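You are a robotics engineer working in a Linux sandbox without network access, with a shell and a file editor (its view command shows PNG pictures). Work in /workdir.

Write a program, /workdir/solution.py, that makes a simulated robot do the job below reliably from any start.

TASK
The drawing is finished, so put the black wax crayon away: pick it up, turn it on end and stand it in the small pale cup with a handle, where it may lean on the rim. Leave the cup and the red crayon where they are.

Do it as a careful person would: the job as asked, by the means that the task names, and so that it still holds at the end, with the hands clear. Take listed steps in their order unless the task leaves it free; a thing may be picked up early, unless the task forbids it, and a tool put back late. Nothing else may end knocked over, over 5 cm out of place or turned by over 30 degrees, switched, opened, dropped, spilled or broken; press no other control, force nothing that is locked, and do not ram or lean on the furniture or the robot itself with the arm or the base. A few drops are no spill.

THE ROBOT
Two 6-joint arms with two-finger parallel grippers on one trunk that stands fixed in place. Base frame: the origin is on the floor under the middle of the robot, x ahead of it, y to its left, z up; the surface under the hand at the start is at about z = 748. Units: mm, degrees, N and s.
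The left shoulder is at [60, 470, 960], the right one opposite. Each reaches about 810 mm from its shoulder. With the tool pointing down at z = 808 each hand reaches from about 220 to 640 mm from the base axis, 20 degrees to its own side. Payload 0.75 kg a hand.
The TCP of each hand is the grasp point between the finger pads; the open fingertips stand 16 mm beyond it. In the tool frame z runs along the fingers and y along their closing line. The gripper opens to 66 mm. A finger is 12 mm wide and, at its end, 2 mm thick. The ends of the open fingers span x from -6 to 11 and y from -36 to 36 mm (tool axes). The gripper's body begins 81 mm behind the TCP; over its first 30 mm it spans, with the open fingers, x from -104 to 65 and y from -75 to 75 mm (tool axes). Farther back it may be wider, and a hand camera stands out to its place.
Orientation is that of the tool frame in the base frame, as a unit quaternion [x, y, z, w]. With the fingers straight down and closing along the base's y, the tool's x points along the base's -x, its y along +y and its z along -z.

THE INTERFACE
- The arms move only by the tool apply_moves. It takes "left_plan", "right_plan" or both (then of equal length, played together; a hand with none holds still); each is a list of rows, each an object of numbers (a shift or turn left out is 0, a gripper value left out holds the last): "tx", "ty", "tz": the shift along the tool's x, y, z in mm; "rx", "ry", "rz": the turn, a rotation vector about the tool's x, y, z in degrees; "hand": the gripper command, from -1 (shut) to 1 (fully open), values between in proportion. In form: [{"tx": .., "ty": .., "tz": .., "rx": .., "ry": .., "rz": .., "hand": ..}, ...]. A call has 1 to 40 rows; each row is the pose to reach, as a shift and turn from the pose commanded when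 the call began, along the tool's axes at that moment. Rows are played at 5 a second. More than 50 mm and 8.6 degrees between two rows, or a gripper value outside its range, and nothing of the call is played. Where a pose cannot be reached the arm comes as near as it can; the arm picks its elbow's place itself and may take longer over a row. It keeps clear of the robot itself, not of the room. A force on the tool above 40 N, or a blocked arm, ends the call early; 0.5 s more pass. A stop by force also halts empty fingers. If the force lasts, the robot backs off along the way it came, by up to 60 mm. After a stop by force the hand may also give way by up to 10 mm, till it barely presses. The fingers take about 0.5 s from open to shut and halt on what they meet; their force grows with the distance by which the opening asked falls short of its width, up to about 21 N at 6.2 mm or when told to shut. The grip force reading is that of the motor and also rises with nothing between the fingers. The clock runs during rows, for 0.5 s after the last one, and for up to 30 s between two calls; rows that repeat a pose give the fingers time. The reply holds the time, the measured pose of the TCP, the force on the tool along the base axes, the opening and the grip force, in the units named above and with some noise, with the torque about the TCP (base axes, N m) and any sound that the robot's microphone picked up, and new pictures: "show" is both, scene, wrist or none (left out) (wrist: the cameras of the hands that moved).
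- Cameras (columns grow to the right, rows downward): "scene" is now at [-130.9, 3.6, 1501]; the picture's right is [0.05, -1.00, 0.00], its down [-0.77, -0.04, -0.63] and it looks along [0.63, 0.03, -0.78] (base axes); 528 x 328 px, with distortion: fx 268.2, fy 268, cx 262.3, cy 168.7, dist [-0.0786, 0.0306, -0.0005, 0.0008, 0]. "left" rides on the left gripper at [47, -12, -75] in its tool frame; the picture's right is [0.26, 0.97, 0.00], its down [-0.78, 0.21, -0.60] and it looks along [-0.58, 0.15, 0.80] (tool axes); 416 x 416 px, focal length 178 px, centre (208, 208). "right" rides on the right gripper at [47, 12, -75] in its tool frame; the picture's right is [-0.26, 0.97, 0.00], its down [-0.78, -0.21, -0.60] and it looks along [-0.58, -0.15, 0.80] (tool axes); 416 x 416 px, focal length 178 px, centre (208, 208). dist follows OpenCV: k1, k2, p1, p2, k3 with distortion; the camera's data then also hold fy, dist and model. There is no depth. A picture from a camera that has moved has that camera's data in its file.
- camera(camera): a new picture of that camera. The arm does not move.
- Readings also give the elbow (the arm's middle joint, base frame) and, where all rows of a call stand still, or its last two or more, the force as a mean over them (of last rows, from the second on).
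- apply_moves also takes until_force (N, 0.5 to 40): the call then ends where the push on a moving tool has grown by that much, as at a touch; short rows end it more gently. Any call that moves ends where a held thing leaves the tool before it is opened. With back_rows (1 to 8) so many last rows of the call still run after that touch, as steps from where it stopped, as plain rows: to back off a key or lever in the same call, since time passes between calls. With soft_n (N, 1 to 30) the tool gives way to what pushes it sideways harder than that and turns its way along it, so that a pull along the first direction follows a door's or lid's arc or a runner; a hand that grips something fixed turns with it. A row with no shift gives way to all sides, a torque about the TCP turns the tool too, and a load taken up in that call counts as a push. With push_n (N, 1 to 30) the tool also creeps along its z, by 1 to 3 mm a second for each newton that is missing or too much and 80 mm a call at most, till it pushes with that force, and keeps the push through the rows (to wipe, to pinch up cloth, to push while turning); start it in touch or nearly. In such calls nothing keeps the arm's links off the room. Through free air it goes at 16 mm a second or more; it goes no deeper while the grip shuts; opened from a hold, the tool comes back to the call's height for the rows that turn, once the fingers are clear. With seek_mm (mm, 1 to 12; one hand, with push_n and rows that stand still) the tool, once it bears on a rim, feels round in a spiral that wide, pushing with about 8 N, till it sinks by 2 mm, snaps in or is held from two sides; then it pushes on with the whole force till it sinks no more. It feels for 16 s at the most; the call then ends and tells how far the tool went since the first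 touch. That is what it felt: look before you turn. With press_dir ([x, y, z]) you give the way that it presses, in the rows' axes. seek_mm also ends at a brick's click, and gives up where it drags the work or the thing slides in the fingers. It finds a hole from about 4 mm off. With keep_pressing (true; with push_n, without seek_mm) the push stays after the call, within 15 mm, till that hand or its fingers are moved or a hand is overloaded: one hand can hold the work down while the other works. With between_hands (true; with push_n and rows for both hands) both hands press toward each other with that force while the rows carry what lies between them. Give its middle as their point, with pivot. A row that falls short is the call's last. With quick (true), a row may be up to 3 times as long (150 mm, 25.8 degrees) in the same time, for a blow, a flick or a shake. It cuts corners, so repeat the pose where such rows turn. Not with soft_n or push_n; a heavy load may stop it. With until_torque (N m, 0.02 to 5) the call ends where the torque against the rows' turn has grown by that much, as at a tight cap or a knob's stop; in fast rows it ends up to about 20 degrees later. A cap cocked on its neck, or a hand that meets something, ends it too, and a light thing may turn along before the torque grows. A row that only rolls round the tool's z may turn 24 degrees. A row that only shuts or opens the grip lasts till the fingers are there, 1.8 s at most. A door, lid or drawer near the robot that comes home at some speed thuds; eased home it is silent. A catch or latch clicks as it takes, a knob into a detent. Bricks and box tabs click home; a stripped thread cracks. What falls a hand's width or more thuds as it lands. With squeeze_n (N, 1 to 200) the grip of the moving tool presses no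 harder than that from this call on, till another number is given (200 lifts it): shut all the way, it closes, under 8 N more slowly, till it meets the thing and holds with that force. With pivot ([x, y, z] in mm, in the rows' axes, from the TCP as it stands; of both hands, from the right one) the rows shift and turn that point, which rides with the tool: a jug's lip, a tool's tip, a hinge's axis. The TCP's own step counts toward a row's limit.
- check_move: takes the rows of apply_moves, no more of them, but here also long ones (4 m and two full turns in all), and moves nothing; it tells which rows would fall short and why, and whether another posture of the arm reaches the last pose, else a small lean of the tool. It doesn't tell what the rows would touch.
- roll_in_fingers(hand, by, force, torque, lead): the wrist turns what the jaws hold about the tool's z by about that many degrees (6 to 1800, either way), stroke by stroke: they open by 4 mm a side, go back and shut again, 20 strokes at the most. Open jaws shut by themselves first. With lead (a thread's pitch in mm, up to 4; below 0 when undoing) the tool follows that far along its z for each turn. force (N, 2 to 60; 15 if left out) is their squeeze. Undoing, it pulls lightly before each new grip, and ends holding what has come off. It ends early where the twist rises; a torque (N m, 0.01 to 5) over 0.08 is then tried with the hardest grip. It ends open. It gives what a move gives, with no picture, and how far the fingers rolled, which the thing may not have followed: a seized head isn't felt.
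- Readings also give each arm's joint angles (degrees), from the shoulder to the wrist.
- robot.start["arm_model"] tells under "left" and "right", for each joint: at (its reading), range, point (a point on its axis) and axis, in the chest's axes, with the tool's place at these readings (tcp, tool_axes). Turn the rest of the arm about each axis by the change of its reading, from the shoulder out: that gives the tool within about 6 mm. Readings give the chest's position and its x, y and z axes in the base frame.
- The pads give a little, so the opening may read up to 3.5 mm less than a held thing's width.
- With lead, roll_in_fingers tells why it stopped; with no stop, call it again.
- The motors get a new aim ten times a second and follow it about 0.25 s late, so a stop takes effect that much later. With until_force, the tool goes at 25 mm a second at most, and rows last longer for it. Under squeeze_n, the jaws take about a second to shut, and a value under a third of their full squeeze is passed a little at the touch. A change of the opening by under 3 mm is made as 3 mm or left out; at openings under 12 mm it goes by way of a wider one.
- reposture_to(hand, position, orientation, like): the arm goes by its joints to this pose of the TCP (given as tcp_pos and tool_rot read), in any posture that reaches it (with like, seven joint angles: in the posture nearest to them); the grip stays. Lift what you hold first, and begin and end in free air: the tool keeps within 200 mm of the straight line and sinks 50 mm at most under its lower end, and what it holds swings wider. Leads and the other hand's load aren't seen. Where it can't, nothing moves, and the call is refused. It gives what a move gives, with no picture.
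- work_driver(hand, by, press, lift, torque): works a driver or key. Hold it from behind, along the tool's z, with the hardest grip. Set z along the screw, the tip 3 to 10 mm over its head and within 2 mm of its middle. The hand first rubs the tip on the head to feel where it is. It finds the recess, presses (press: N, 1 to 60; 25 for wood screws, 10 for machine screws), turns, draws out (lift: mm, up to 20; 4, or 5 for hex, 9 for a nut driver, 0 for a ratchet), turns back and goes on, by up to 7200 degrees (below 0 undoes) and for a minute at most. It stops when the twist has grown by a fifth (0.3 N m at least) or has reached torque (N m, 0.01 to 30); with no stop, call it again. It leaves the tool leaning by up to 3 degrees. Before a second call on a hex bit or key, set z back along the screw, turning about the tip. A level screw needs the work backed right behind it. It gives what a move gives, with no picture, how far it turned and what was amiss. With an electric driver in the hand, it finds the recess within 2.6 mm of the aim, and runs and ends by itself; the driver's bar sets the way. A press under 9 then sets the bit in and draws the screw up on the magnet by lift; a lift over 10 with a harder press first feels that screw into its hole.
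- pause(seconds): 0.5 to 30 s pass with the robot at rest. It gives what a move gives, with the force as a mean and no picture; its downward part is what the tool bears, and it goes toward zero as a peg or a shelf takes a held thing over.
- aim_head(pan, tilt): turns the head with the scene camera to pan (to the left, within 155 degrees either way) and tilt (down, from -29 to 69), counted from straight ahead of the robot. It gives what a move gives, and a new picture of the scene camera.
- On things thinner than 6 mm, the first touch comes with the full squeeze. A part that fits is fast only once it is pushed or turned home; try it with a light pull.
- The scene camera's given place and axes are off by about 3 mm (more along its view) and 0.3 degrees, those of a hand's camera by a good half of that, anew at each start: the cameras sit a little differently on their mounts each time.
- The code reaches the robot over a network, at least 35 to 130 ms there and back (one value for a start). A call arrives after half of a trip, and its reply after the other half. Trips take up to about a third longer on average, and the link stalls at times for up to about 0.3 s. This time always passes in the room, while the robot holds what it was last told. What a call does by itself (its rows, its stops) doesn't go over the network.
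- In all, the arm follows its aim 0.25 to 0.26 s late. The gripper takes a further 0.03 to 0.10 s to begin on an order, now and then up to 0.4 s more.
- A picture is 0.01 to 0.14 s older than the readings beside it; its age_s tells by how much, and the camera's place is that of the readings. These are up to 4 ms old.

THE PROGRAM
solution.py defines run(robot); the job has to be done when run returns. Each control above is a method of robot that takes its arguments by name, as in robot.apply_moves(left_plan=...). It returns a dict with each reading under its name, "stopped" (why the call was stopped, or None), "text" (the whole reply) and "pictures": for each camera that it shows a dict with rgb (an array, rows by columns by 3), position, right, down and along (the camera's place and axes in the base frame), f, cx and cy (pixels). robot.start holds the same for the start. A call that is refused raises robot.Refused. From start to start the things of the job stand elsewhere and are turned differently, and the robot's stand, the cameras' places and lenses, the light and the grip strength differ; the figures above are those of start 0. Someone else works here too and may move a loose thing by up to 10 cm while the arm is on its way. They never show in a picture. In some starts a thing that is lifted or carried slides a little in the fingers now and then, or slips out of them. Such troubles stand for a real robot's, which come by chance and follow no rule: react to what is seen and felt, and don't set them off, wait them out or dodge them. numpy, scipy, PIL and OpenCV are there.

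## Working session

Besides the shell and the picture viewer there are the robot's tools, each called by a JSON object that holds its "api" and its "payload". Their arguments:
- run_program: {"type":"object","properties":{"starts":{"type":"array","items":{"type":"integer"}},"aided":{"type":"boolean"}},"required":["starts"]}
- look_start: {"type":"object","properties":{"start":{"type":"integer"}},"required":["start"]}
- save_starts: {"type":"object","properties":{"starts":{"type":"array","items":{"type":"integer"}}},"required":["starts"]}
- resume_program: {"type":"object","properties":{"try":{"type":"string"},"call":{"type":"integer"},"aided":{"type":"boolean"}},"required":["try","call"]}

Start 0 reads:
time_s: 0.0
left_tcp_pos: [398.3, 229.6, 972.1]
left_tool_rot: [0.0, 1.0, 0.004, -0.004]
left_wrist_force: [0.5, 0.0, 0.4]
left_wrist_torque: [-0.04, -0.05, 0.0]
left_opening: 66.1
left_grasp_force: 0.1
left_joint angles: [35.4, 12.9, 0.0, 90.0, 0.0, 77.7, 35.3]
left_elbow: [161.9, 398.1, 1239.0]
right_tcp_pos: [328.8, -130.6, 1026.5]
right_tool_rot: [-0.001, 1.0, -0.005, -0.004]
right_wrist_force: [0.0, 1.2, 0.8]
right_wrist_torque: [0.02, 0.01, 0.0]
right_opening: 66.1
right_grasp_force: 0.1
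right_joint angles: [51.6, 15.1, 0.0, 76.3, 0.0, 89.3, 51.5]
right_elbow: [144.0, -363.0, 1234.0]
chest position: [-0.1, -0.1, 960.0]
chest axes: [[1.0, 0.0, 0.0], [0.0, 1.0, 0.0], [0.0, 0.0, 1.0]]
head pan, tilt: [2.7, 50.9]
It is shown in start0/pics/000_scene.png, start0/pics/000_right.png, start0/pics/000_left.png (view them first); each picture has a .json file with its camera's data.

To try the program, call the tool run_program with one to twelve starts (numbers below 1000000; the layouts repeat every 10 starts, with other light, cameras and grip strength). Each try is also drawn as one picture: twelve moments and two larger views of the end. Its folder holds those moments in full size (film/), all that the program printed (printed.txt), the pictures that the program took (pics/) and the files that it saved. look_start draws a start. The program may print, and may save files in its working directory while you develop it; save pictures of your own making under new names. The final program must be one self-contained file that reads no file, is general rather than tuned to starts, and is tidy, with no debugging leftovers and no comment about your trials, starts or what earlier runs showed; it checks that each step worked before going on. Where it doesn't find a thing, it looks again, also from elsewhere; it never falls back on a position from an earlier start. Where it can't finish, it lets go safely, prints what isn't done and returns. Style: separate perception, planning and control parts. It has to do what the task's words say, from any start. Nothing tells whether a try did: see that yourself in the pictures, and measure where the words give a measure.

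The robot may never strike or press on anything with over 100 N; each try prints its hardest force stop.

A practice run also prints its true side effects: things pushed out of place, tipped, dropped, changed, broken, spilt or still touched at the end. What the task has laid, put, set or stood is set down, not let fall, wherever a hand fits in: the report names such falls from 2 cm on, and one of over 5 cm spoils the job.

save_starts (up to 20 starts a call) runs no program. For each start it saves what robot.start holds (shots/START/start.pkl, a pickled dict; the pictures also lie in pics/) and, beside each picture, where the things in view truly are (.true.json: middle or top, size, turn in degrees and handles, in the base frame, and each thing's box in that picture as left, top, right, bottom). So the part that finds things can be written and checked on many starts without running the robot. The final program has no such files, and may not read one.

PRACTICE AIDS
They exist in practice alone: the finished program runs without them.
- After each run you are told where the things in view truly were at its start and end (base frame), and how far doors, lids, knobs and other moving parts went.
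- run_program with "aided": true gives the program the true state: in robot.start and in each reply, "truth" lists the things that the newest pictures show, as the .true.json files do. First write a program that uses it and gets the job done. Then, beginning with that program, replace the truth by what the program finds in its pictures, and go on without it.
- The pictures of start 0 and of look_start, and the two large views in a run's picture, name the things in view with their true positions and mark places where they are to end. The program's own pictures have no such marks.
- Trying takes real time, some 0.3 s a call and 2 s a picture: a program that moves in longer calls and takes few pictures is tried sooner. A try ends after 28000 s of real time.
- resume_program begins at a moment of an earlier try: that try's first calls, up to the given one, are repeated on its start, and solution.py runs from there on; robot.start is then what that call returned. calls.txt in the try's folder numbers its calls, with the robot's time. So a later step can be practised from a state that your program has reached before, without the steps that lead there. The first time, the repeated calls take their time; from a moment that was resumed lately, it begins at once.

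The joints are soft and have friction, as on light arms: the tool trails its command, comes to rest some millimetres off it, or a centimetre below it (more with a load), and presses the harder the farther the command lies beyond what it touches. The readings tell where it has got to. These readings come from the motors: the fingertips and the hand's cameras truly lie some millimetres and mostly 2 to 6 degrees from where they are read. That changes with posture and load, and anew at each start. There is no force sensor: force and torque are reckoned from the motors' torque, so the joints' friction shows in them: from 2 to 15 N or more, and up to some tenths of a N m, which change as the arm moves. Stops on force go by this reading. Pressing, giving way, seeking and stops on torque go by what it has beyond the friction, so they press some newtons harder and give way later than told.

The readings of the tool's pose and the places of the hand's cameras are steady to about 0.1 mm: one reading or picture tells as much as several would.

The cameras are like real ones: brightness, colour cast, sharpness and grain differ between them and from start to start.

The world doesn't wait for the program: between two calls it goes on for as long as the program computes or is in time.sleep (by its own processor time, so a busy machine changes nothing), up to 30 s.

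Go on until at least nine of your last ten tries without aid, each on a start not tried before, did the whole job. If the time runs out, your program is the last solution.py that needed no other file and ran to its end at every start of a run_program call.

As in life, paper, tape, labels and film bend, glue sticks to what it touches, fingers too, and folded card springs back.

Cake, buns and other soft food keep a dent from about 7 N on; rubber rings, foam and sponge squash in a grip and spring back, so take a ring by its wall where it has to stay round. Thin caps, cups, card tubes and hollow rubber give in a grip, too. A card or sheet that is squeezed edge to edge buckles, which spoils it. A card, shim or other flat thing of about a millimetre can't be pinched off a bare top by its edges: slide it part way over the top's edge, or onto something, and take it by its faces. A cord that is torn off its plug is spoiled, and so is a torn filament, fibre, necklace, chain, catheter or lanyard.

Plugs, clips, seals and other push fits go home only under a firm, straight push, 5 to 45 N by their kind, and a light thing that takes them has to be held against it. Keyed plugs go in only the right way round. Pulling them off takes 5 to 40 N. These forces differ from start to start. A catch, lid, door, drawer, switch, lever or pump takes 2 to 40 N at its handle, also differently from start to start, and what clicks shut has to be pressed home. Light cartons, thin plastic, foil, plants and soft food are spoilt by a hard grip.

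```bash
cd /workdir; ls -laR . | head -50; cat start0/pics/*.json; nproc; python3 -c "import cv2, scipy, numpy; print(cv2.__version__, scipy.__version__, numpy.__version__)"
```

```text
.:
total 16
drwxr-xr-x  4 agent agent 4096 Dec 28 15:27 .
drwxr-xr-x 22 root  root  4096 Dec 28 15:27 ..
drwxr-xr-x  2 agent agent 4096 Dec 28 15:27 pics
drwxr-xr-x  3 agent agent 4096 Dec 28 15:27 start0

./pics:
total 8
drwxr-xr-x 2 agent agent 4096 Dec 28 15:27 .
drwxr-xr-x 4 agent agent 4096 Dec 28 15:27 ..

./start0:
total 12
drwxr-xr-x 3 agent agent 4096 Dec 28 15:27 .
drwxr-xr-x 4 agent agent 4096 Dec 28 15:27 ..
drwxr-xr-x 2 agent agent 4096 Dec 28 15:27 pics

./start0/pics:
total 828
drwxr-xr-x 2 agent agent   4096 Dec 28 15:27 .
drwxr-xr-x 3 agent agent   4096 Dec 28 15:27 ..
-rw-r--r-- 1 agent agent    195 Jan  1  1970 000_left.json
-rw-r--r-- 1 agent agent 263048 Jan  1  1970 000_left.png
-rw-r--r-- 1 agent agent    194 Jan  1  1970 000_right.json
-rw-r--r-- 1 agent agent 282405 Jan  1  1970 000_right.png
-rw-r--r-- 1 agent agent    274 Jan  1  1970 000_scene.json
-rw-r--r-- 1 agent agent 274657 Jan  1  1970 000_scene.png
{"position": [352.3, 217.1, 1048.0], "right": [-0.256, 0.9666, 0.0098], "down": [0.7808, 0.2008, 0.5915], "along": [0.5699, 0.1591, -0.8061], "f": 178.5, "cx": 208.0, "cy": 208.0, "age_s": 0.054}{"position": [283.4, -117.7, 1102.3], "right": [0.2538, 0.9672, -0.012], "down": [0.7804, -0.1975, 0.5932], "along": [0.5714, -0.16, -0.805], "f": 178.5, "cx": 208.0, "cy": 208.0, "age_s": 0.05}{"position": [-130.9, 3.6, 1501.0], "right": [0.0468, -0.9989, 0.0], "down": [-0.7747, -0.0363, -0.6312], "along": [0.6306, 0.0295, -0.7756], "f": 268.2, "cx": 262.3, "cy": 168.7, "fy": 268.0, "dist": [-0.0786, 0.0306, -0.0005, 0.0008, 0], "model": "radial", "age_s": 0.028}2
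4.12.0 1.16.1 2.3.5
```

View /workdir/start0/pics/000_scene.png

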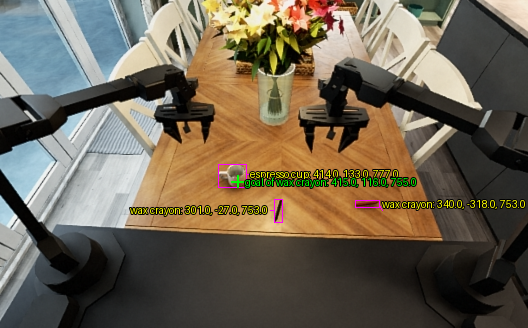

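View /workdir/start0/pics/000_right.png

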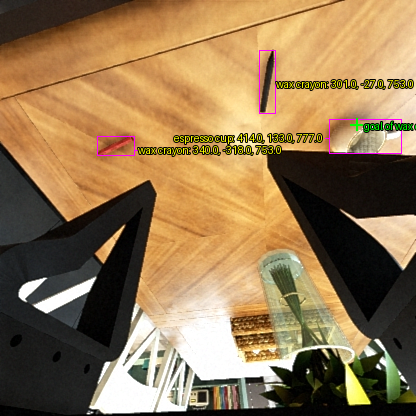

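View /workdir/start0/pics/000_left.png

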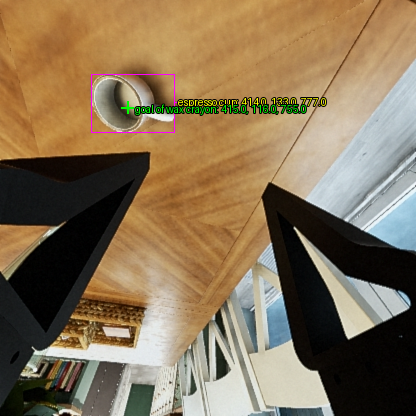

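{"api": "save_starts", "payload": {"starts": [0,1,2,3,4,5,6,7,8,9,10,11,12,13,14,15,16,17,18,19]}}

```text
shots/0: start.pkl, pics/000_scene.true.json, pics/000_right.true.json, pics/000_left.true.json
shots/1: start.pkl, pics/000_scene.true.json, pics/000_right.true.json, pics/000_left.true.json
shots/2: start.pkl, pics/000_scene.true.json, pics/000_right.true.json, pics/000_left.true.json
shots/3: start.pkl, pics/000_scene.true.json, pics/000_right.true.json, pics/000_left.true.json
shots/4: start.pkl, pics/000_scene.true.json, pics/000_right.true.json, pics/000_left.true.json
shots/5: start.pkl, pics/000_scene.true.json, pics/000_right.true.json, pics/000_left.true.json
shots/6: start.pkl, pics/000_scene.true.json, pics/000_right.true.json, pics/000_left.true.json
shots/7: start.pkl, pics/000_scene.true.json, pics/000_right.true.json, pics/000_left.true.json
shots/8: start.pkl, pics/000_scene.true.json, pics/000_right.true.json, pics/000_left.true.json
shots/9: start.pkl, pics/000_scene.true.json, pics/000_right.true.json, pics/000_left.true.json
shots/10: start.pkl, pics/000_scene.true.json, pics/000_right.true.json, pics/000_left.true.json
shots/11: start.pkl, pics/000_scene.true.json, pics/000_right.true.json, pics/000_left.true.json
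shots/12: start.pkl, pics/000_scene.true.json, pics/000_right.true.json, pics/000_left.true.json
shots/13: start.pkl, pics/000_scene.true.json, pics/000_right.true.json, pics/000_left.true.json
shots/14: start.pkl, pics/000_scene.true.json, pics/000_right.true.json, pics/000_left.true.json
shots/15: start.pkl, pics/000_scene.true.json, pics/000_right.true.json, pics/000_left.true.json
shots/16: start.pkl, pics/000_scene.true.json, pics/000_right.true.json, pics/000_left.true.json
shots/17: start.pkl, pics/000_scene.true.json, pics/000_right.true.json, pics/000_left.true.json
shots/18: start.pkl, pics/000_scene.true.json, pics/000_right.true.json, pics/000_left.true.json
shots/19: start.pkl, pics/000_scene.true.json, pics/000_right.true.json, pics/000_left.true.json
```

```bash
cd /workdir; ls shots/0/pics; cat shots/0/pics/000_scene.true.json; echo; python3 -c "
import pickle, pprint, numpy as np
d=pickle.load(open('shots/0/start.pkl','rb'))
for k,v in d.items():
    if k=='pictures':
        for c,p in v.items():
            print(c,{a:(b.shape if a=='rgb' else b) for a,b in p.items()})
    else: print(k, repr(v))
"
python3 -c "
import json
for s in range(20):
    t=json.load(open(f'/workdir/shots/{s}/pics/000_scene.true.json'))
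    print(s, t)
"
```

```text
000_left.json
000_left.png
000_left.true.json
000_right.json
000_right.png
000_right.true.json
000_scene.json
000_scene.png
000_scene.true.json
{"time_s": 0.0, "things": [{"name": "wax crayon", "centre": [301.0, -27.0, 753.0], "size": [11.0, 83.0, 11.0], "yaw": 77.0, "tilt": 0, "foot_top_z": [748.0, 759.0], "box": [274, 199, 282, 222]}, {"name": "espresso cup", "top": [415.0, 116.0, 755.0], "size": [39.0, 39.0], "yaw": 92.0}, {"name": "espresso cup", "centre": [414.0, 133.0, 777.0], "size": [95.0, 60.0, 58.0], "yaw": 92.0, "tilt": 0, "foot_top_z": [748.0, 806.0], "box": [218, 164, 246, 187]}, {"name": "wax crayon", "centre": [340.0, -318.0, 753.0], "size": [11.0, 83.0, 11.0], "yaw": -170.0, "tilt": 0, "foot_top_z": [748.0, 759.0], "box": [355, 200, 379, 207]}]}
stopped None
text 'time_s: 0.0\nleft_tcp_pos: [398.3, 229.6, 972.1]\nleft_tool_rot: [0.0, 1.0, 0.004, -0.004]\nleft_wrist_force: [0.5, 0.0, 0.4]\nleft_wrist_torque: [-0.04, -0.05, 0.0]\nleft_opening: 66.1\nleft_grasp_force: 0.1\nleft_joint angles: [35.4, 12.9, 0.0, 90.0, 0.0, 77.7, 35.3]\nleft_elbow: [161.9, 398.1, 1239.0]\nright_tcp_pos: [328.8, -130.6, 1026.5]\nright_tool_rot: [-0.001, 1.0, -0.005, -0.004]\nright_wrist_force: [0.0, 1.2, 0.8]\nright_wrist_torque: [0.02, 0.01, 0.0]\nright_opening: 66.1\nright_grasp_force: 0.1\nright_joint angles: [51.6, 15.1, 0.0, 76.3, 0.0, 89.3, 51.5]\nright_elbow: [144.0, -363.0, 1234.0]\nchest position: [-0.1, -0.1, 960.0]\nchest axes: [[1.0, 0.0, 0.0], [0.0, 1.0, 0.0], [0.0, 0.0, 1.0]]\nhead pan, tilt: [2.7, 50.9]'
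time_s 0.0
left_tcp_pos [398.3, 229.6, 972.1]
left_tool_rot [0.0, 1.0, 0.004, -0.004]
left_wrist_force [0.5, 0.0, 0.4]
left_wrist_torque [-0.04, -0.05, 0.0]
left_opening 66.1
left_grasp_force 0.1
left_joint angles [35.4, 12.9, 0.0, 90.0, 0.0, 77.7, 35.3]
left_elbow [161.9, 398.1, 1239.0]
right_tcp_pos [328.8, -130.6, 1026.5]
right_tool_rot [-0.001, 1.0, -0.005, -0.004]
right_wrist_force [0.0, 1.2, 0.8]
right_wrist_torque [0.02, 0.01, 0.0]
right_opening 66.1
right_grasp_force 0.1
right_joint angles [51.6, 15.1, 0.0, 76.3, 0.0, 89.3, 51.5]
right_elbow [144.0, -363.0, 1234.0]
chest position [-0.1, -0.1, 960.0]
chest axes [[1.0, 0.0, 0.0], [0.0, 1.0, 0.0], [0.0, 0.0, 1.0]]
head pan, tilt [2.7, 50.9]
scene {'position': array([-130.9,    3.6, 1501. ]), 'right': array([ 0.0468, -0.9989,  0.    ]), 'down': array([-0.7747, -0.0363, -0.6312]), 'along': array([ 0.6306,  0.0295, -0.7756]), 'f': 268.2, 'cx': 262.3, 'cy': 168.7, 'fy': 268.0, 'dist': array([-0.0786,  0.0306, -0.0005,  0.0008,  0.    ]), 'model': 'radial', 'age_s': 0.028, 'rgb': (328, 528, 3)}
right {'position': array([ 283.4, -117.7, 1102.3]), 'right': array([ 0.2538,  0.9672, -0.012 ]), 'down': array([ 0.7804, -0.1975,  0.5932]), 'along': array([ 0.5714, -0.16  , -0.805 ]), 'f': 178.5, 'cx': 208.0, 'cy': 208.0, 'age_s': 0.05, 'rgb': (416, 416, 3)}
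left {'position': array([ 352.3,  217.1, 1048. ]), 'right': array([-0.256 ,  0.9666,  0.0098]), 'down': array([0.7808, 0.2008, 0.5915]), 'along': array([ 0.5699,  0.1591, -0.8061]), 'f': 178.5, 'cx': 208.0, 'cy': 208.0, 'age_s': 0.054, 'rgb': (416, 416, 3)}
arm_model {'left': {'at': [35.4, 12.9, 0.0, 90.04, -0.01, 77.74, 35.34], 'range': [[-175.0, 175.0], [-104.0, 70.0], [0.0, 0.0], [2.0, 178.0], [-175.0, 175.0], [-105.0, 126.0], [-175.0, 175.0]], 'point': [[60.0, 470.0, -48.0], [60.0, 470.0, 0.0], [60.0, 470.0, 0.0], [161.9, 397.6, 279.1], [320.8, 284.7, 234.3], [400.3, 228.2, 211.9], [399.2, 229.0, 107.2]], 'axis': [[0.0, 0.0, -1.0], [0.5792, 0.8152, 0.0], [0.0, 0.0, 0.0], [0.5792, 0.8152, 0.0], [-0.7944, 0.5645, 0.224], [0.5793, 0.8151, 0.0002], [0.0097, -0.0071, 0.9999]], 'slides': [False, False, False, False, False, False, False], 'tcp': [398.4, 229.6, 12.2], 'tool_axes': [[-1.0, 0.0001, 0.0089], [0.0002, 1.0, 0.0071], [-0.0089, 0.0071, -0.9999]]}, 'right': {'at': [51.62, 15.14, 0.0, 76.35, -0.03, 89.3, 51.47], 'range': [[-175.0, 175.0], [-104.0, 70.0], [0.0, 0.0], [2.0, 178.0], [-175.0, 175.0], [-105.0, 126.0], [-175.0, 175.0]], 'point': [[60.0, -470.0, -48.1], [60.0, -470.0, 0.0], [60.0, -470.0, 0.0], [144.3, -363.5, 274.0], [268.5, -206.8, 268.8], [330.5, -128.4, 266.2], [329.7, -129.6, 161.5]], 'axis': [[0.0, 0.0, 1.0], [-0.7839, 0.6209, 0.0], [0.0, 0.0, 0.0], [-0.7839, 0.6209, 0.0], [0.6207, 0.7837, -0.026], [-0.7839, 0.6209, -0.0006], [-0.0081, -0.0111, -0.9999]], 'slides': [False, False, False, False, False, False, False], 'tcp': [329.0, -130.6, 66.5], 'tool_axes': [[-1.0, -0.0018, 0.0073], [-0.0019, 0.9999, -0.0111], [-0.0073, -0.0111, -0.9999]]}}
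0 {'time_s': 0.0, 'things': [{'name': 'wax crayon', 'centre': [301.0, -27.0, 753.0], 'size': [11.0, 83.0, 11.0], 'yaw': 77.0, 'tilt': 0, 'foot_top_z': [748.0, 759.0], 'box': [274, 199, 282, 222]}, {'name': 'espresso cup', 'top': [415.0, 116.0, 755.0], 'size': [39.0, 39.0], 'yaw': 92.0}, {'name': 'espresso cup', 'centre': [414.0, 133.0, 777.0], 'size': [95.0, 60.0, 58.0], 'yaw': 92.0, 'tilt': 0, 'foot_top_z': [748.0, 806.0], 'box': [218, 164, 246, 187]}, {'name': 'wax crayon', 'centre': [340.0, -318.0, 753.0], 'size': [11.0, 83.0, 11.0], 'yaw': -170.0, 'tilt': 0, 'foot_top_z': [748.0, 759.0], 'box': [355, 200, 379, 207]}]}
1 {'time_s': 0.0, 'things': [{'name': 'wax crayon', 'centre': [376.0, -103.0, 753.0], 'size': [11.0, 83.0, 11.0], 'yaw': 47.0, 'tilt': 0, 'foot_top_z': [748.0, 759.0], 'box': [305, 177, 322, 190]}, {'name': 'espresso cup', 'top': [248.0, 45.0, 755.0], 'size': [39.0, 39.0], 'yaw': -120.0}, {'name': 'espresso cup', 'centre': [239.0, 30.0, 777.0], 'size': [95.0, 60.0, 58.0], 'yaw': -120.0, 'tilt': 0, 'foot_top_z': [748.0, 806.0], 'box': [257, 196, 284, 221]}, {'name': 'wax crayon', 'centre': [343.0, -301.0, 753.0], 'size': [11.0, 83.0, 11.0], 'yaw': -170.0, 'tilt': 0, 'foot_top_z': [748.0, 759.0], 'box': [360, 197, 383, 201]}]}
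2 {'time_s': 0.0, 'things': [{'name': 'wax crayon', 'centre': [457.0, 59.0, 753.0], 'size': [11.0, 83.0, 11.0], 'yaw': -11.0, 'tilt': 0, 'foot_top_z': [748.0, 759.0], 'box': [248, 170, 266, 176]}, {'name': 'espresso cup', 'top': [387.0, 352.0, 755.0], 'size': [39.0, 39.0], 'yaw': -103.0}, {'name': 'espresso cup', 'centre': [383.0, 335.0, 777.0], 'size': [95.0, 60.0, 58.0], 'yaw': -103.0, 'tilt': 0, 'foot_top_z': [748.0, 806.0], 'box': [178, 170, 200, 188]}]}
3 {'time_s': 0.0, 'things': [{'name': 'wax crayon', 'centre': [307.0, -81.0, 753.0], 'size': [11.0, 83.0, 11.0], 'yaw': -111.0, 'tilt': 0, 'foot_top_z': [748.0, 759.0], 'box': [281, 207, 290, 227]}, {'name': 'espresso cup', 'top': [458.0, -12.0, 755.0], 'size': [39.0, 39.0], 'yaw': -63.0}, {'name': 'espresso cup', 'centre': [466.0, -27.0, 777.0], 'size': [95.0, 60.0, 58.0], 'yaw': -63.0, 'tilt': 0, 'foot_top_z': [748.0, 806.0], 'box': [261, 169, 282, 189]}, {'name': 'wax crayon', 'centre': [471.0, -251.0, 753.0], 'size': [11.0, 83.0, 11.0], 'yaw': -170.0, 'tilt': 0, 'foot_top_z': [748.0, 759.0], 'box': [316, 179, 336, 184]}, {'name': 'cut glass vase', 'centre': [770.0, -55.0, 866.0], 'size': [140.0, 133.0, 235.0], 'yaw': 90.0, 'tilt': 0, 'foot_top_z': [748.0, 983.0], 'box': [262, 88, 296, 142]}]}
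4 {'time_s': 0.0, 'things': [{'name': 'wax crayon', 'centre': [330.0, -246.0, 753.0], 'size': [11.0, 83.0, 11.0], 'yaw': -69.0, 'tilt': 0, 'foot_top_z': [748.0, 759.0], 'box': [312, 204, 329, 225]}, {'name': 'espresso cup', 'top': [277.0, 10.0, 755.0], 'size': [39.0, 39.0], 'yaw': -150.0}, {'name': 'espresso cup', 'centre': [262.0, 1.0, 777.0], 'size': [95.0, 60.0, 58.0], 'yaw': -150.0, 'tilt': 0, 'foot_top_z': [748.0, 806.0], 'box': [226, 221, 251, 252]}, {'name': 'wax crayon', 'centre': [340.0, -328.0, 753.0], 'size': [11.0, 83.0, 11.0], 'yaw': -170.0, 'tilt': 0, 'foot_top_z': [748.0, 759.0], 'box': [332, 204, 356, 214]}]}
5 {'time_s': 0.0, 'things': [{'name': 'wax crayon', 'centre': [270.0, 131.0, 753.0], 'size': [11.0, 83.0, 11.0], 'yaw': 34.0, 'tilt': 0, 'foot_top_z': [748.0, 759.0], 'box': [279, 129, 307, 136]}, {'name': 'espresso cup', 'top': [376.0, 91.0, 755.0], 'size': [39.0, 39.0], 'yaw': 24.0}, {'name': 'espresso cup', 'centre': [392.0, 98.0, 777.0], 'size': [95.0, 60.0, 58.0], 'yaw': 24.0, 'tilt': 0, 'foot_top_z': [748.0, 806.0], 'box': [309, 86, 333, 118]}, {'name': 'wax crayon', 'centre': [340.0, -92.0, 753.0], 'size': [11.0, 83.0, 11.0], 'yaw': -170.0, 'tilt': 0, 'foot_top_z': [748.0, 759.0], 'box': [358, 138, 387, 147]}, {'name': 'cut glass vase', 'centre': [770.0, -55.0, 866.0], 'size': [140.0, 133.0, 235.0], 'yaw': 90.0, 'tilt': 0, 'foot_top_z': [748.0, 983.0], 'box': [395, -3, 450, 52]}]}
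6 {'time_s': 0.0, 'things': [{'name': 'wax crayon', 'centre': [269.0, -49.0, 753.0], 'size': [11.0, 83.0, 11.0], 'yaw': 60.0, 'tilt': 0, 'foot_top_z': [748.0, 759.0], 'box': [275, 193, 291, 216]}, {'name': 'espresso cup', 'top': [403.0, 84.0, 755.0], 'size': [39.0, 39.0], 'yaw': 22.0}, {'name': 'wax crayon', 'centre': [390.0, -165.0, 753.0], 'size': [11.0, 83.0, 11.0], 'yaw': -170.0, 'tilt': 0, 'foot_top_z': [748.0, 759.0], 'box': [306, 169, 331, 175]}, {'name': 'espresso cup', 'centre': [419.0, 91.0, 777.0], 'size': [95.0, 60.0, 58.0], 'yaw': 22.0, 'tilt': 0, 'foot_top_z': [748.0, 806.0], 'box': [229, 145, 249, 174]}]}
7 {'time_s': 0.0, 'things': [{'name': 'wax crayon', 'centre': [384.0, -207.0, 753.0], 'size': [11.0, 83.0, 11.0], 'yaw': 124.0, 'tilt': 0, 'foot_top_z': [748.0, 759.0], 'box': [304, 118, 321, 136]}, {'name': 'espresso cup', 'top': [286.0, 110.0, 755.0], 'size': [39.0, 39.0], 'yaw': 147.0}, {'name': 'espresso cup', 'centre': [271.0, 120.0, 777.0], 'size': [95.0, 60.0, 58.0], 'yaw': 147.0, 'tilt': 0, 'foot_top_z': [748.0, 806.0], 'box': [207, 140, 229, 168]}, {'name': 'wax crayon', 'centre': [340.0, -293.0, 753.0], 'size': [11.0, 83.0, 11.0], 'yaw': -170.0, 'tilt': 0, 'foot_top_z': [748.0, 759.0], 'box': [328, 133, 351, 140]}]}
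8 {'time_s': 0.0, 'things': [{'name': 'wax crayon', 'centre': [375.0, 50.0, 753.0], 'size': [11.0, 83.0, 11.0], 'yaw': -135.0, 'tilt': 0, 'foot_top_z': [748.0, 759.0], 'box': [219, 115, 234, 131]}, {'name': 'espresso cup', 'top': [356.0, 210.0, 755.0], 'size': [39.0, 39.0], 'yaw': -19.0}, {'name': 'wax crayon', 'centre': [340.0, -52.0, 753.0], 'size': [11.0, 83.0, 11.0], 'yaw': -170.0, 'tilt': 0, 'foot_top_z': [748.0, 759.0], 'box': [243, 123, 264, 130]}, {'name': 'espresso cup', 'centre': [372.0, 205.0, 777.0], 'size': [95.0, 60.0, 58.0], 'yaw': -19.0, 'tilt': 0, 'foot_top_z': [748.0, 806.0], 'box': [173, 113, 193, 139]}]}
9 {'time_s': 0.0, 'things': [{'name': 'wax crayon', 'centre': [306.0, -14.0, 753.0], 'size': [11.0, 83.0, 11.0], 'yaw': -14.0, 'tilt': 0, 'foot_top_z': [748.0, 759.0], 'box': [198, 126, 224, 131]}, {'name': 'espresso cup', 'top': [328.0, 117.0, 755.0], 'size': [39.0, 39.0], 'yaw': -92.0}, {'name': 'espresso cup', 'centre': [327.0, 100.0, 777.0], 'size': [95.0, 60.0, 58.0], 'yaw': -92.0, 'tilt': 0, 'foot_top_z': [748.0, 806.0], 'box': [155, 119, 187, 144]}, {'name': 'wax crayon', 'centre': [309.0, -301.0, 753.0], 'size': [11.0, 83.0, 11.0], 'yaw': -170.0, 'tilt': 0, 'foot_top_z': [748.0, 759.0], 'box': [281, 97, 302, 109]}]}
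10 {'time_s': 0.0, 'things': [{'name': 'wax crayon', 'centre': [301.0, -27.0, 753.0], 'size': [11.0, 83.0, 11.0], 'yaw': 77.0, 'tilt': 0, 'foot_top_z': [748.0, 759.0], 'box': [273, 162, 280, 181]}, {'name': 'espresso cup', 'top': [415.0, 116.0, 755.0], 'size': [39.0, 39.0], 'yaw': 92.0}, {'name': 'espresso cup', 'centre': [414.0, 133.0, 777.0], 'size': [95.0, 60.0, 58.0], 'yaw': 92.0, 'tilt': 0, 'foot_top_z': [748.0, 806.0], 'box': [224, 130, 248, 151]}, {'name': 'wax crayon', 'centre': [340.0, -318.0, 753.0], 'size': [11.0, 83.0, 11.0], 'yaw': -170.0, 'tilt': 0, 'foot_top_z': [748.0, 759.0], 'box': [341, 163, 362, 168]}]}
11 {'time_s': 0.0, 'things': [{'name': 'wax crayon', 'centre': [376.0, -103.0, 753.0], 'size': [11.0, 83.0, 11.0], 'yaw': 47.0, 'tilt': 0, 'foot_top_z': [748.0, 759.0], 'box': [217, 179, 228, 198]}, {'name': 'espresso cup', 'top': [248.0, 45.0, 755.0], 'size': [39.0, 39.0], 'yaw': -120.0}, {'name': 'wax crayon', 'centre': [343.0, -301.0, 753.0], 'size': [11.0, 83.0, 11.0], 'yaw': -170.0, 'tilt': 0, 'foot_top_z': [748.0, 759.0], 'box': [267, 173, 286, 184]}, {'name': 'espresso cup', 'centre': [239.0, 30.0, 777.0], 'size': [95.0, 60.0, 58.0], 'yaw': -120.0, 'tilt': 0, 'foot_top_z': [748.0, 806.0], 'box': [176, 219, 208, 245]}, {'name': 'cut glass vase', 'centre': [820.0, -105.0, 866.0], 'size': [140.0, 133.0, 235.0], 'yaw': 90.0, 'tilt': 0, 'foot_top_z': [748.0, 983.0], 'box': [167, 63, 207, 125]}]}
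12 {'time_s': 0.0, 'things': [{'name': 'wax crayon', 'centre': [457.0, 59.0, 753.0], 'size': [11.0, 83.0, 11.0], 'yaw': -11.0, 'tilt': 0, 'foot_top_z': [748.0, 759.0], 'box': [227, 149, 247, 153]}, {'name': 'espresso cup', 'top': [387.0, 352.0, 755.0], 'size': [39.0, 39.0], 'yaw': -103.0}, {'name': 'espresso cup', 'centre': [383.0, 335.0, 777.0], 'size': [95.0, 60.0, 58.0], 'yaw': -103.0, 'tilt': 0, 'foot_top_z': [748.0, 806.0], 'box': [148, 153, 174, 174]}]}
13 {'time_s': 0.0, 'things': [{'name': 'wax crayon', 'centre': [307.0, -80.0, 753.0], 'size': [11.0, 83.0, 11.0], 'yaw': -111.0, 'tilt': 0, 'foot_top_z': [748.0, 759.0], 'box': [315, 174, 328, 194]}, {'name': 'espresso cup', 'top': [458.0, -12.0, 755.0], 'size': [39.0, 39.0], 'yaw': -62.0}, {'name': 'espresso cup', 'centre': [466.0, -27.0, 777.0], 'size': [95.0, 60.0, 58.0], 'yaw': -62.0, 'tilt': 0, 'foot_top_z': [748.0, 806.0], 'box': [300, 127, 327, 150]}, {'name': 'wax crayon', 'centre': [471.0, -251.0, 753.0], 'size': [11.0, 83.0, 11.0], 'yaw': -170.0, 'tilt': 0, 'foot_top_z': [748.0, 759.0], 'box': [364, 151, 388, 156]}]}
14 {'time_s': 0.0, 'things': [{'name': 'wax crayon', 'centre': [330.0, -246.0, 753.0], 'size': [11.0, 83.0, 11.0], 'yaw': -69.0, 'tilt': 0, 'foot_top_z': [748.0, 759.0], 'box': [226, 111, 243, 122]}, {'name': 'espresso cup', 'top': [277.0, 10.0, 755.0], 'size': [39.0, 39.0], 'yaw': -150.0}, {'name': 'espresso cup', 'centre': [262.0, 1.0, 777.0], 'size': [95.0, 60.0, 58.0], 'yaw': -150.0, 'tilt': 0, 'foot_top_z': [748.0, 806.0], 'box': [170, 145, 197, 167]}, {'name': 'wax crayon', 'centre': [340.0, -328.0, 753.0], 'size': [11.0, 83.0, 11.0], 'yaw': -170.0, 'tilt': 0, 'foot_top_z': [748.0, 759.0], 'box': [241, 99, 257, 111]}]}
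15 {'time_s': 0.0, 'things': [{'name': 'wax crayon', 'centre': [270.0, 131.0, 753.0], 'size': [11.0, 83.0, 11.0], 'yaw': 34.0, 'tilt': 0, 'foot_top_z': [748.0, 759.0], 'box': [240, 195, 261, 204]}, {'name': 'espresso cup', 'top': [376.0, 91.0, 755.0], 'size': [39.0, 39.0], 'yaw': 24.0}, {'name': 'wax crayon', 'centre': [340.0, -92.0, 753.0], 'size': [11.0, 83.0, 11.0], 'yaw': -170.0, 'tilt': 0, 'foot_top_z': [748.0, 759.0], 'box': [301, 191, 322, 194]}, {'name': 'espresso cup', 'centre': [392.0, 98.0, 777.0], 'size': [95.0, 60.0, 58.0], 'yaw': 24.0, 'tilt': 0, 'foot_top_z': [748.0, 806.0], 'box': [257, 160, 273, 184]}, {'name': 'cut glass vase', 'centre': [770.0, -55.0, 866.0], 'size': [140.0, 133.0, 235.0], 'yaw': 90.0, 'tilt': 0, 'foot_top_z': [748.0, 983.0], 'box': [294, 73, 334, 126]}]}
16 {'time_s': 0.0, 'things': [{'name': 'wax crayon', 'centre': [269.0, -49.0, 753.0], 'size': [11.0, 83.0, 11.0], 'yaw': 60.0, 'tilt': 0, 'foot_top_z': [748.0, 759.0], 'box': [287, 219, 300, 235]}, {'name': 'espresso cup', 'top': [403.0, 84.0, 755.0], 'size': [39.0, 39.0], 'yaw': 22.0}, {'name': 'espresso cup', 'centre': [419.0, 91.0, 777.0], 'size': [95.0, 60.0, 58.0], 'yaw': 22.0, 'tilt': 0, 'foot_top_z': [748.0, 806.0], 'box': [256, 177, 271, 200]}, {'name': 'wax crayon', 'centre': [390.0, -165.0, 753.0], 'size': [11.0, 83.0, 11.0], 'yaw': -170.0, 'tilt': 0, 'foot_top_z': [748.0, 759.0], 'box': [313, 202, 333, 206]}]}
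17 {'time_s': 0.0, 'things': [{'name': 'wax crayon', 'centre': [384.0, -207.0, 753.0], 'size': [11.0, 83.0, 11.0], 'yaw': 124.0, 'tilt': 0, 'foot_top_z': [748.0, 759.0], 'box': [326, 161, 338, 176]}, {'name': 'espresso cup', 'top': [286.0, 110.0, 755.0], 'size': [39.0, 39.0], 'yaw': 147.0}, {'name': 'espresso cup', 'centre': [271.0, 120.0, 777.0], 'size': [95.0, 60.0, 58.0], 'yaw': 147.0, 'tilt': 0, 'foot_top_z': [748.0, 806.0], 'box': [241, 166, 261, 188]}, {'name': 'wax crayon', 'centre': [340.0, -293.0, 753.0], 'size': [11.0, 83.0, 11.0], 'yaw': -170.0, 'tilt': 0, 'foot_top_z': [748.0, 759.0], 'box': [344, 179, 365, 182]}, {'name': 'cut glass vase', 'centre': [770.0, -5.0, 866.0], 'size': [140.0, 133.0, 235.0], 'yaw': 90.0, 'tilt': 0, 'foot_top_z': [748.0, 983.0], 'box': [279, 59, 313, 111]}]}
18 {'time_s': 0.0, 'things': [{'name': 'wax crayon', 'centre': [375.0, 50.0, 753.0], 'size': [11.0, 83.0, 11.0], 'yaw': -135.0, 'tilt': 0, 'foot_top_z': [748.0, 759.0], 'box': [261, 136, 277, 148]}, {'name': 'espresso cup', 'top': [356.0, 210.0, 755.0], 'size': [39.0, 39.0], 'yaw': -19.0}, {'name': 'wax crayon', 'centre': [340.0, -52.0, 753.0], 'size': [11.0, 83.0, 11.0], 'yaw': -170.0, 'tilt': 0, 'foot_top_z': [748.0, 759.0], 'box': [283, 150, 303, 153]}, {'name': 'espresso cup', 'centre': [373.0, 204.0, 777.0], 'size': [95.0, 60.0, 58.0], 'yaw': -19.0, 'tilt': 0, 'foot_top_z': [748.0, 806.0], 'box': [221, 125, 238, 148]}]}
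19 {'time_s': 0.0, 'things': [{'name': 'wax crayon', 'centre': [306.0, -13.0, 753.0], 'size': [11.0, 83.0, 11.0], 'yaw': -14.0, 'tilt': 0, 'foot_top_z': [748.0, 759.0], 'box': [303, 222, 323, 235]}, {'name': 'espresso cup', 'top': [328.0, 117.0, 755.0], 'size': [39.0, 39.0], 'yaw': -92.0}, {'name': 'espresso cup', 'centre': [327.0, 100.0, 777.0], 'size': [95.0, 60.0, 58.0], 'yaw': -92.0, 'tilt': 0, 'foot_top_z': [748.0, 806.0], 'box': [274, 200, 298, 220]}, {'name': 'wax crayon', 'centre': [309.0, -301.0, 753.0], 'size': [11.0, 83.0, 11.0], 'yaw': -170.0, 'tilt': 0, 'foot_top_z': [748.0, 759.0], 'box': [377, 248, 401, 254]}]}
```

```bash
cd /workdir; mkdir -p tmp; python3 -c "
import pickle, numpy as np, cv2
ims=[pickle.load(open(f'shots/{s}/start.pkl','rb'))['pictures']['scene']['rgb'] for s in range(20)]
print([i.shape for i in ims])
for k in range(2):
    sub=ims[k*10:k*10+10]+[np.zeros_like(ims[0])]*2
    m=np.vstack([np.hstack(sub[r*3:r*3+3]) for r in range(4)])
    cv2.imwrite(f'tmp/m{k}.png',m[:,:,::-1])
"
```

```text
[(328, 528, 3), (328, 528, 3), (328, 528, 3), (328, 528, 3), (328, 528, 3), (328, 528, 3), (328, 528, 3), (328, 528, 3), (328, 528, 3), (328, 528, 3), (328, 528, 3), (328, 528, 3), (328, 528, 3), (328, 528, 3), (328, 528, 3), (328, 528, 3), (328, 528, 3), (328, 528, 3), (328, 528, 3), (328, 528, 3)]
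```

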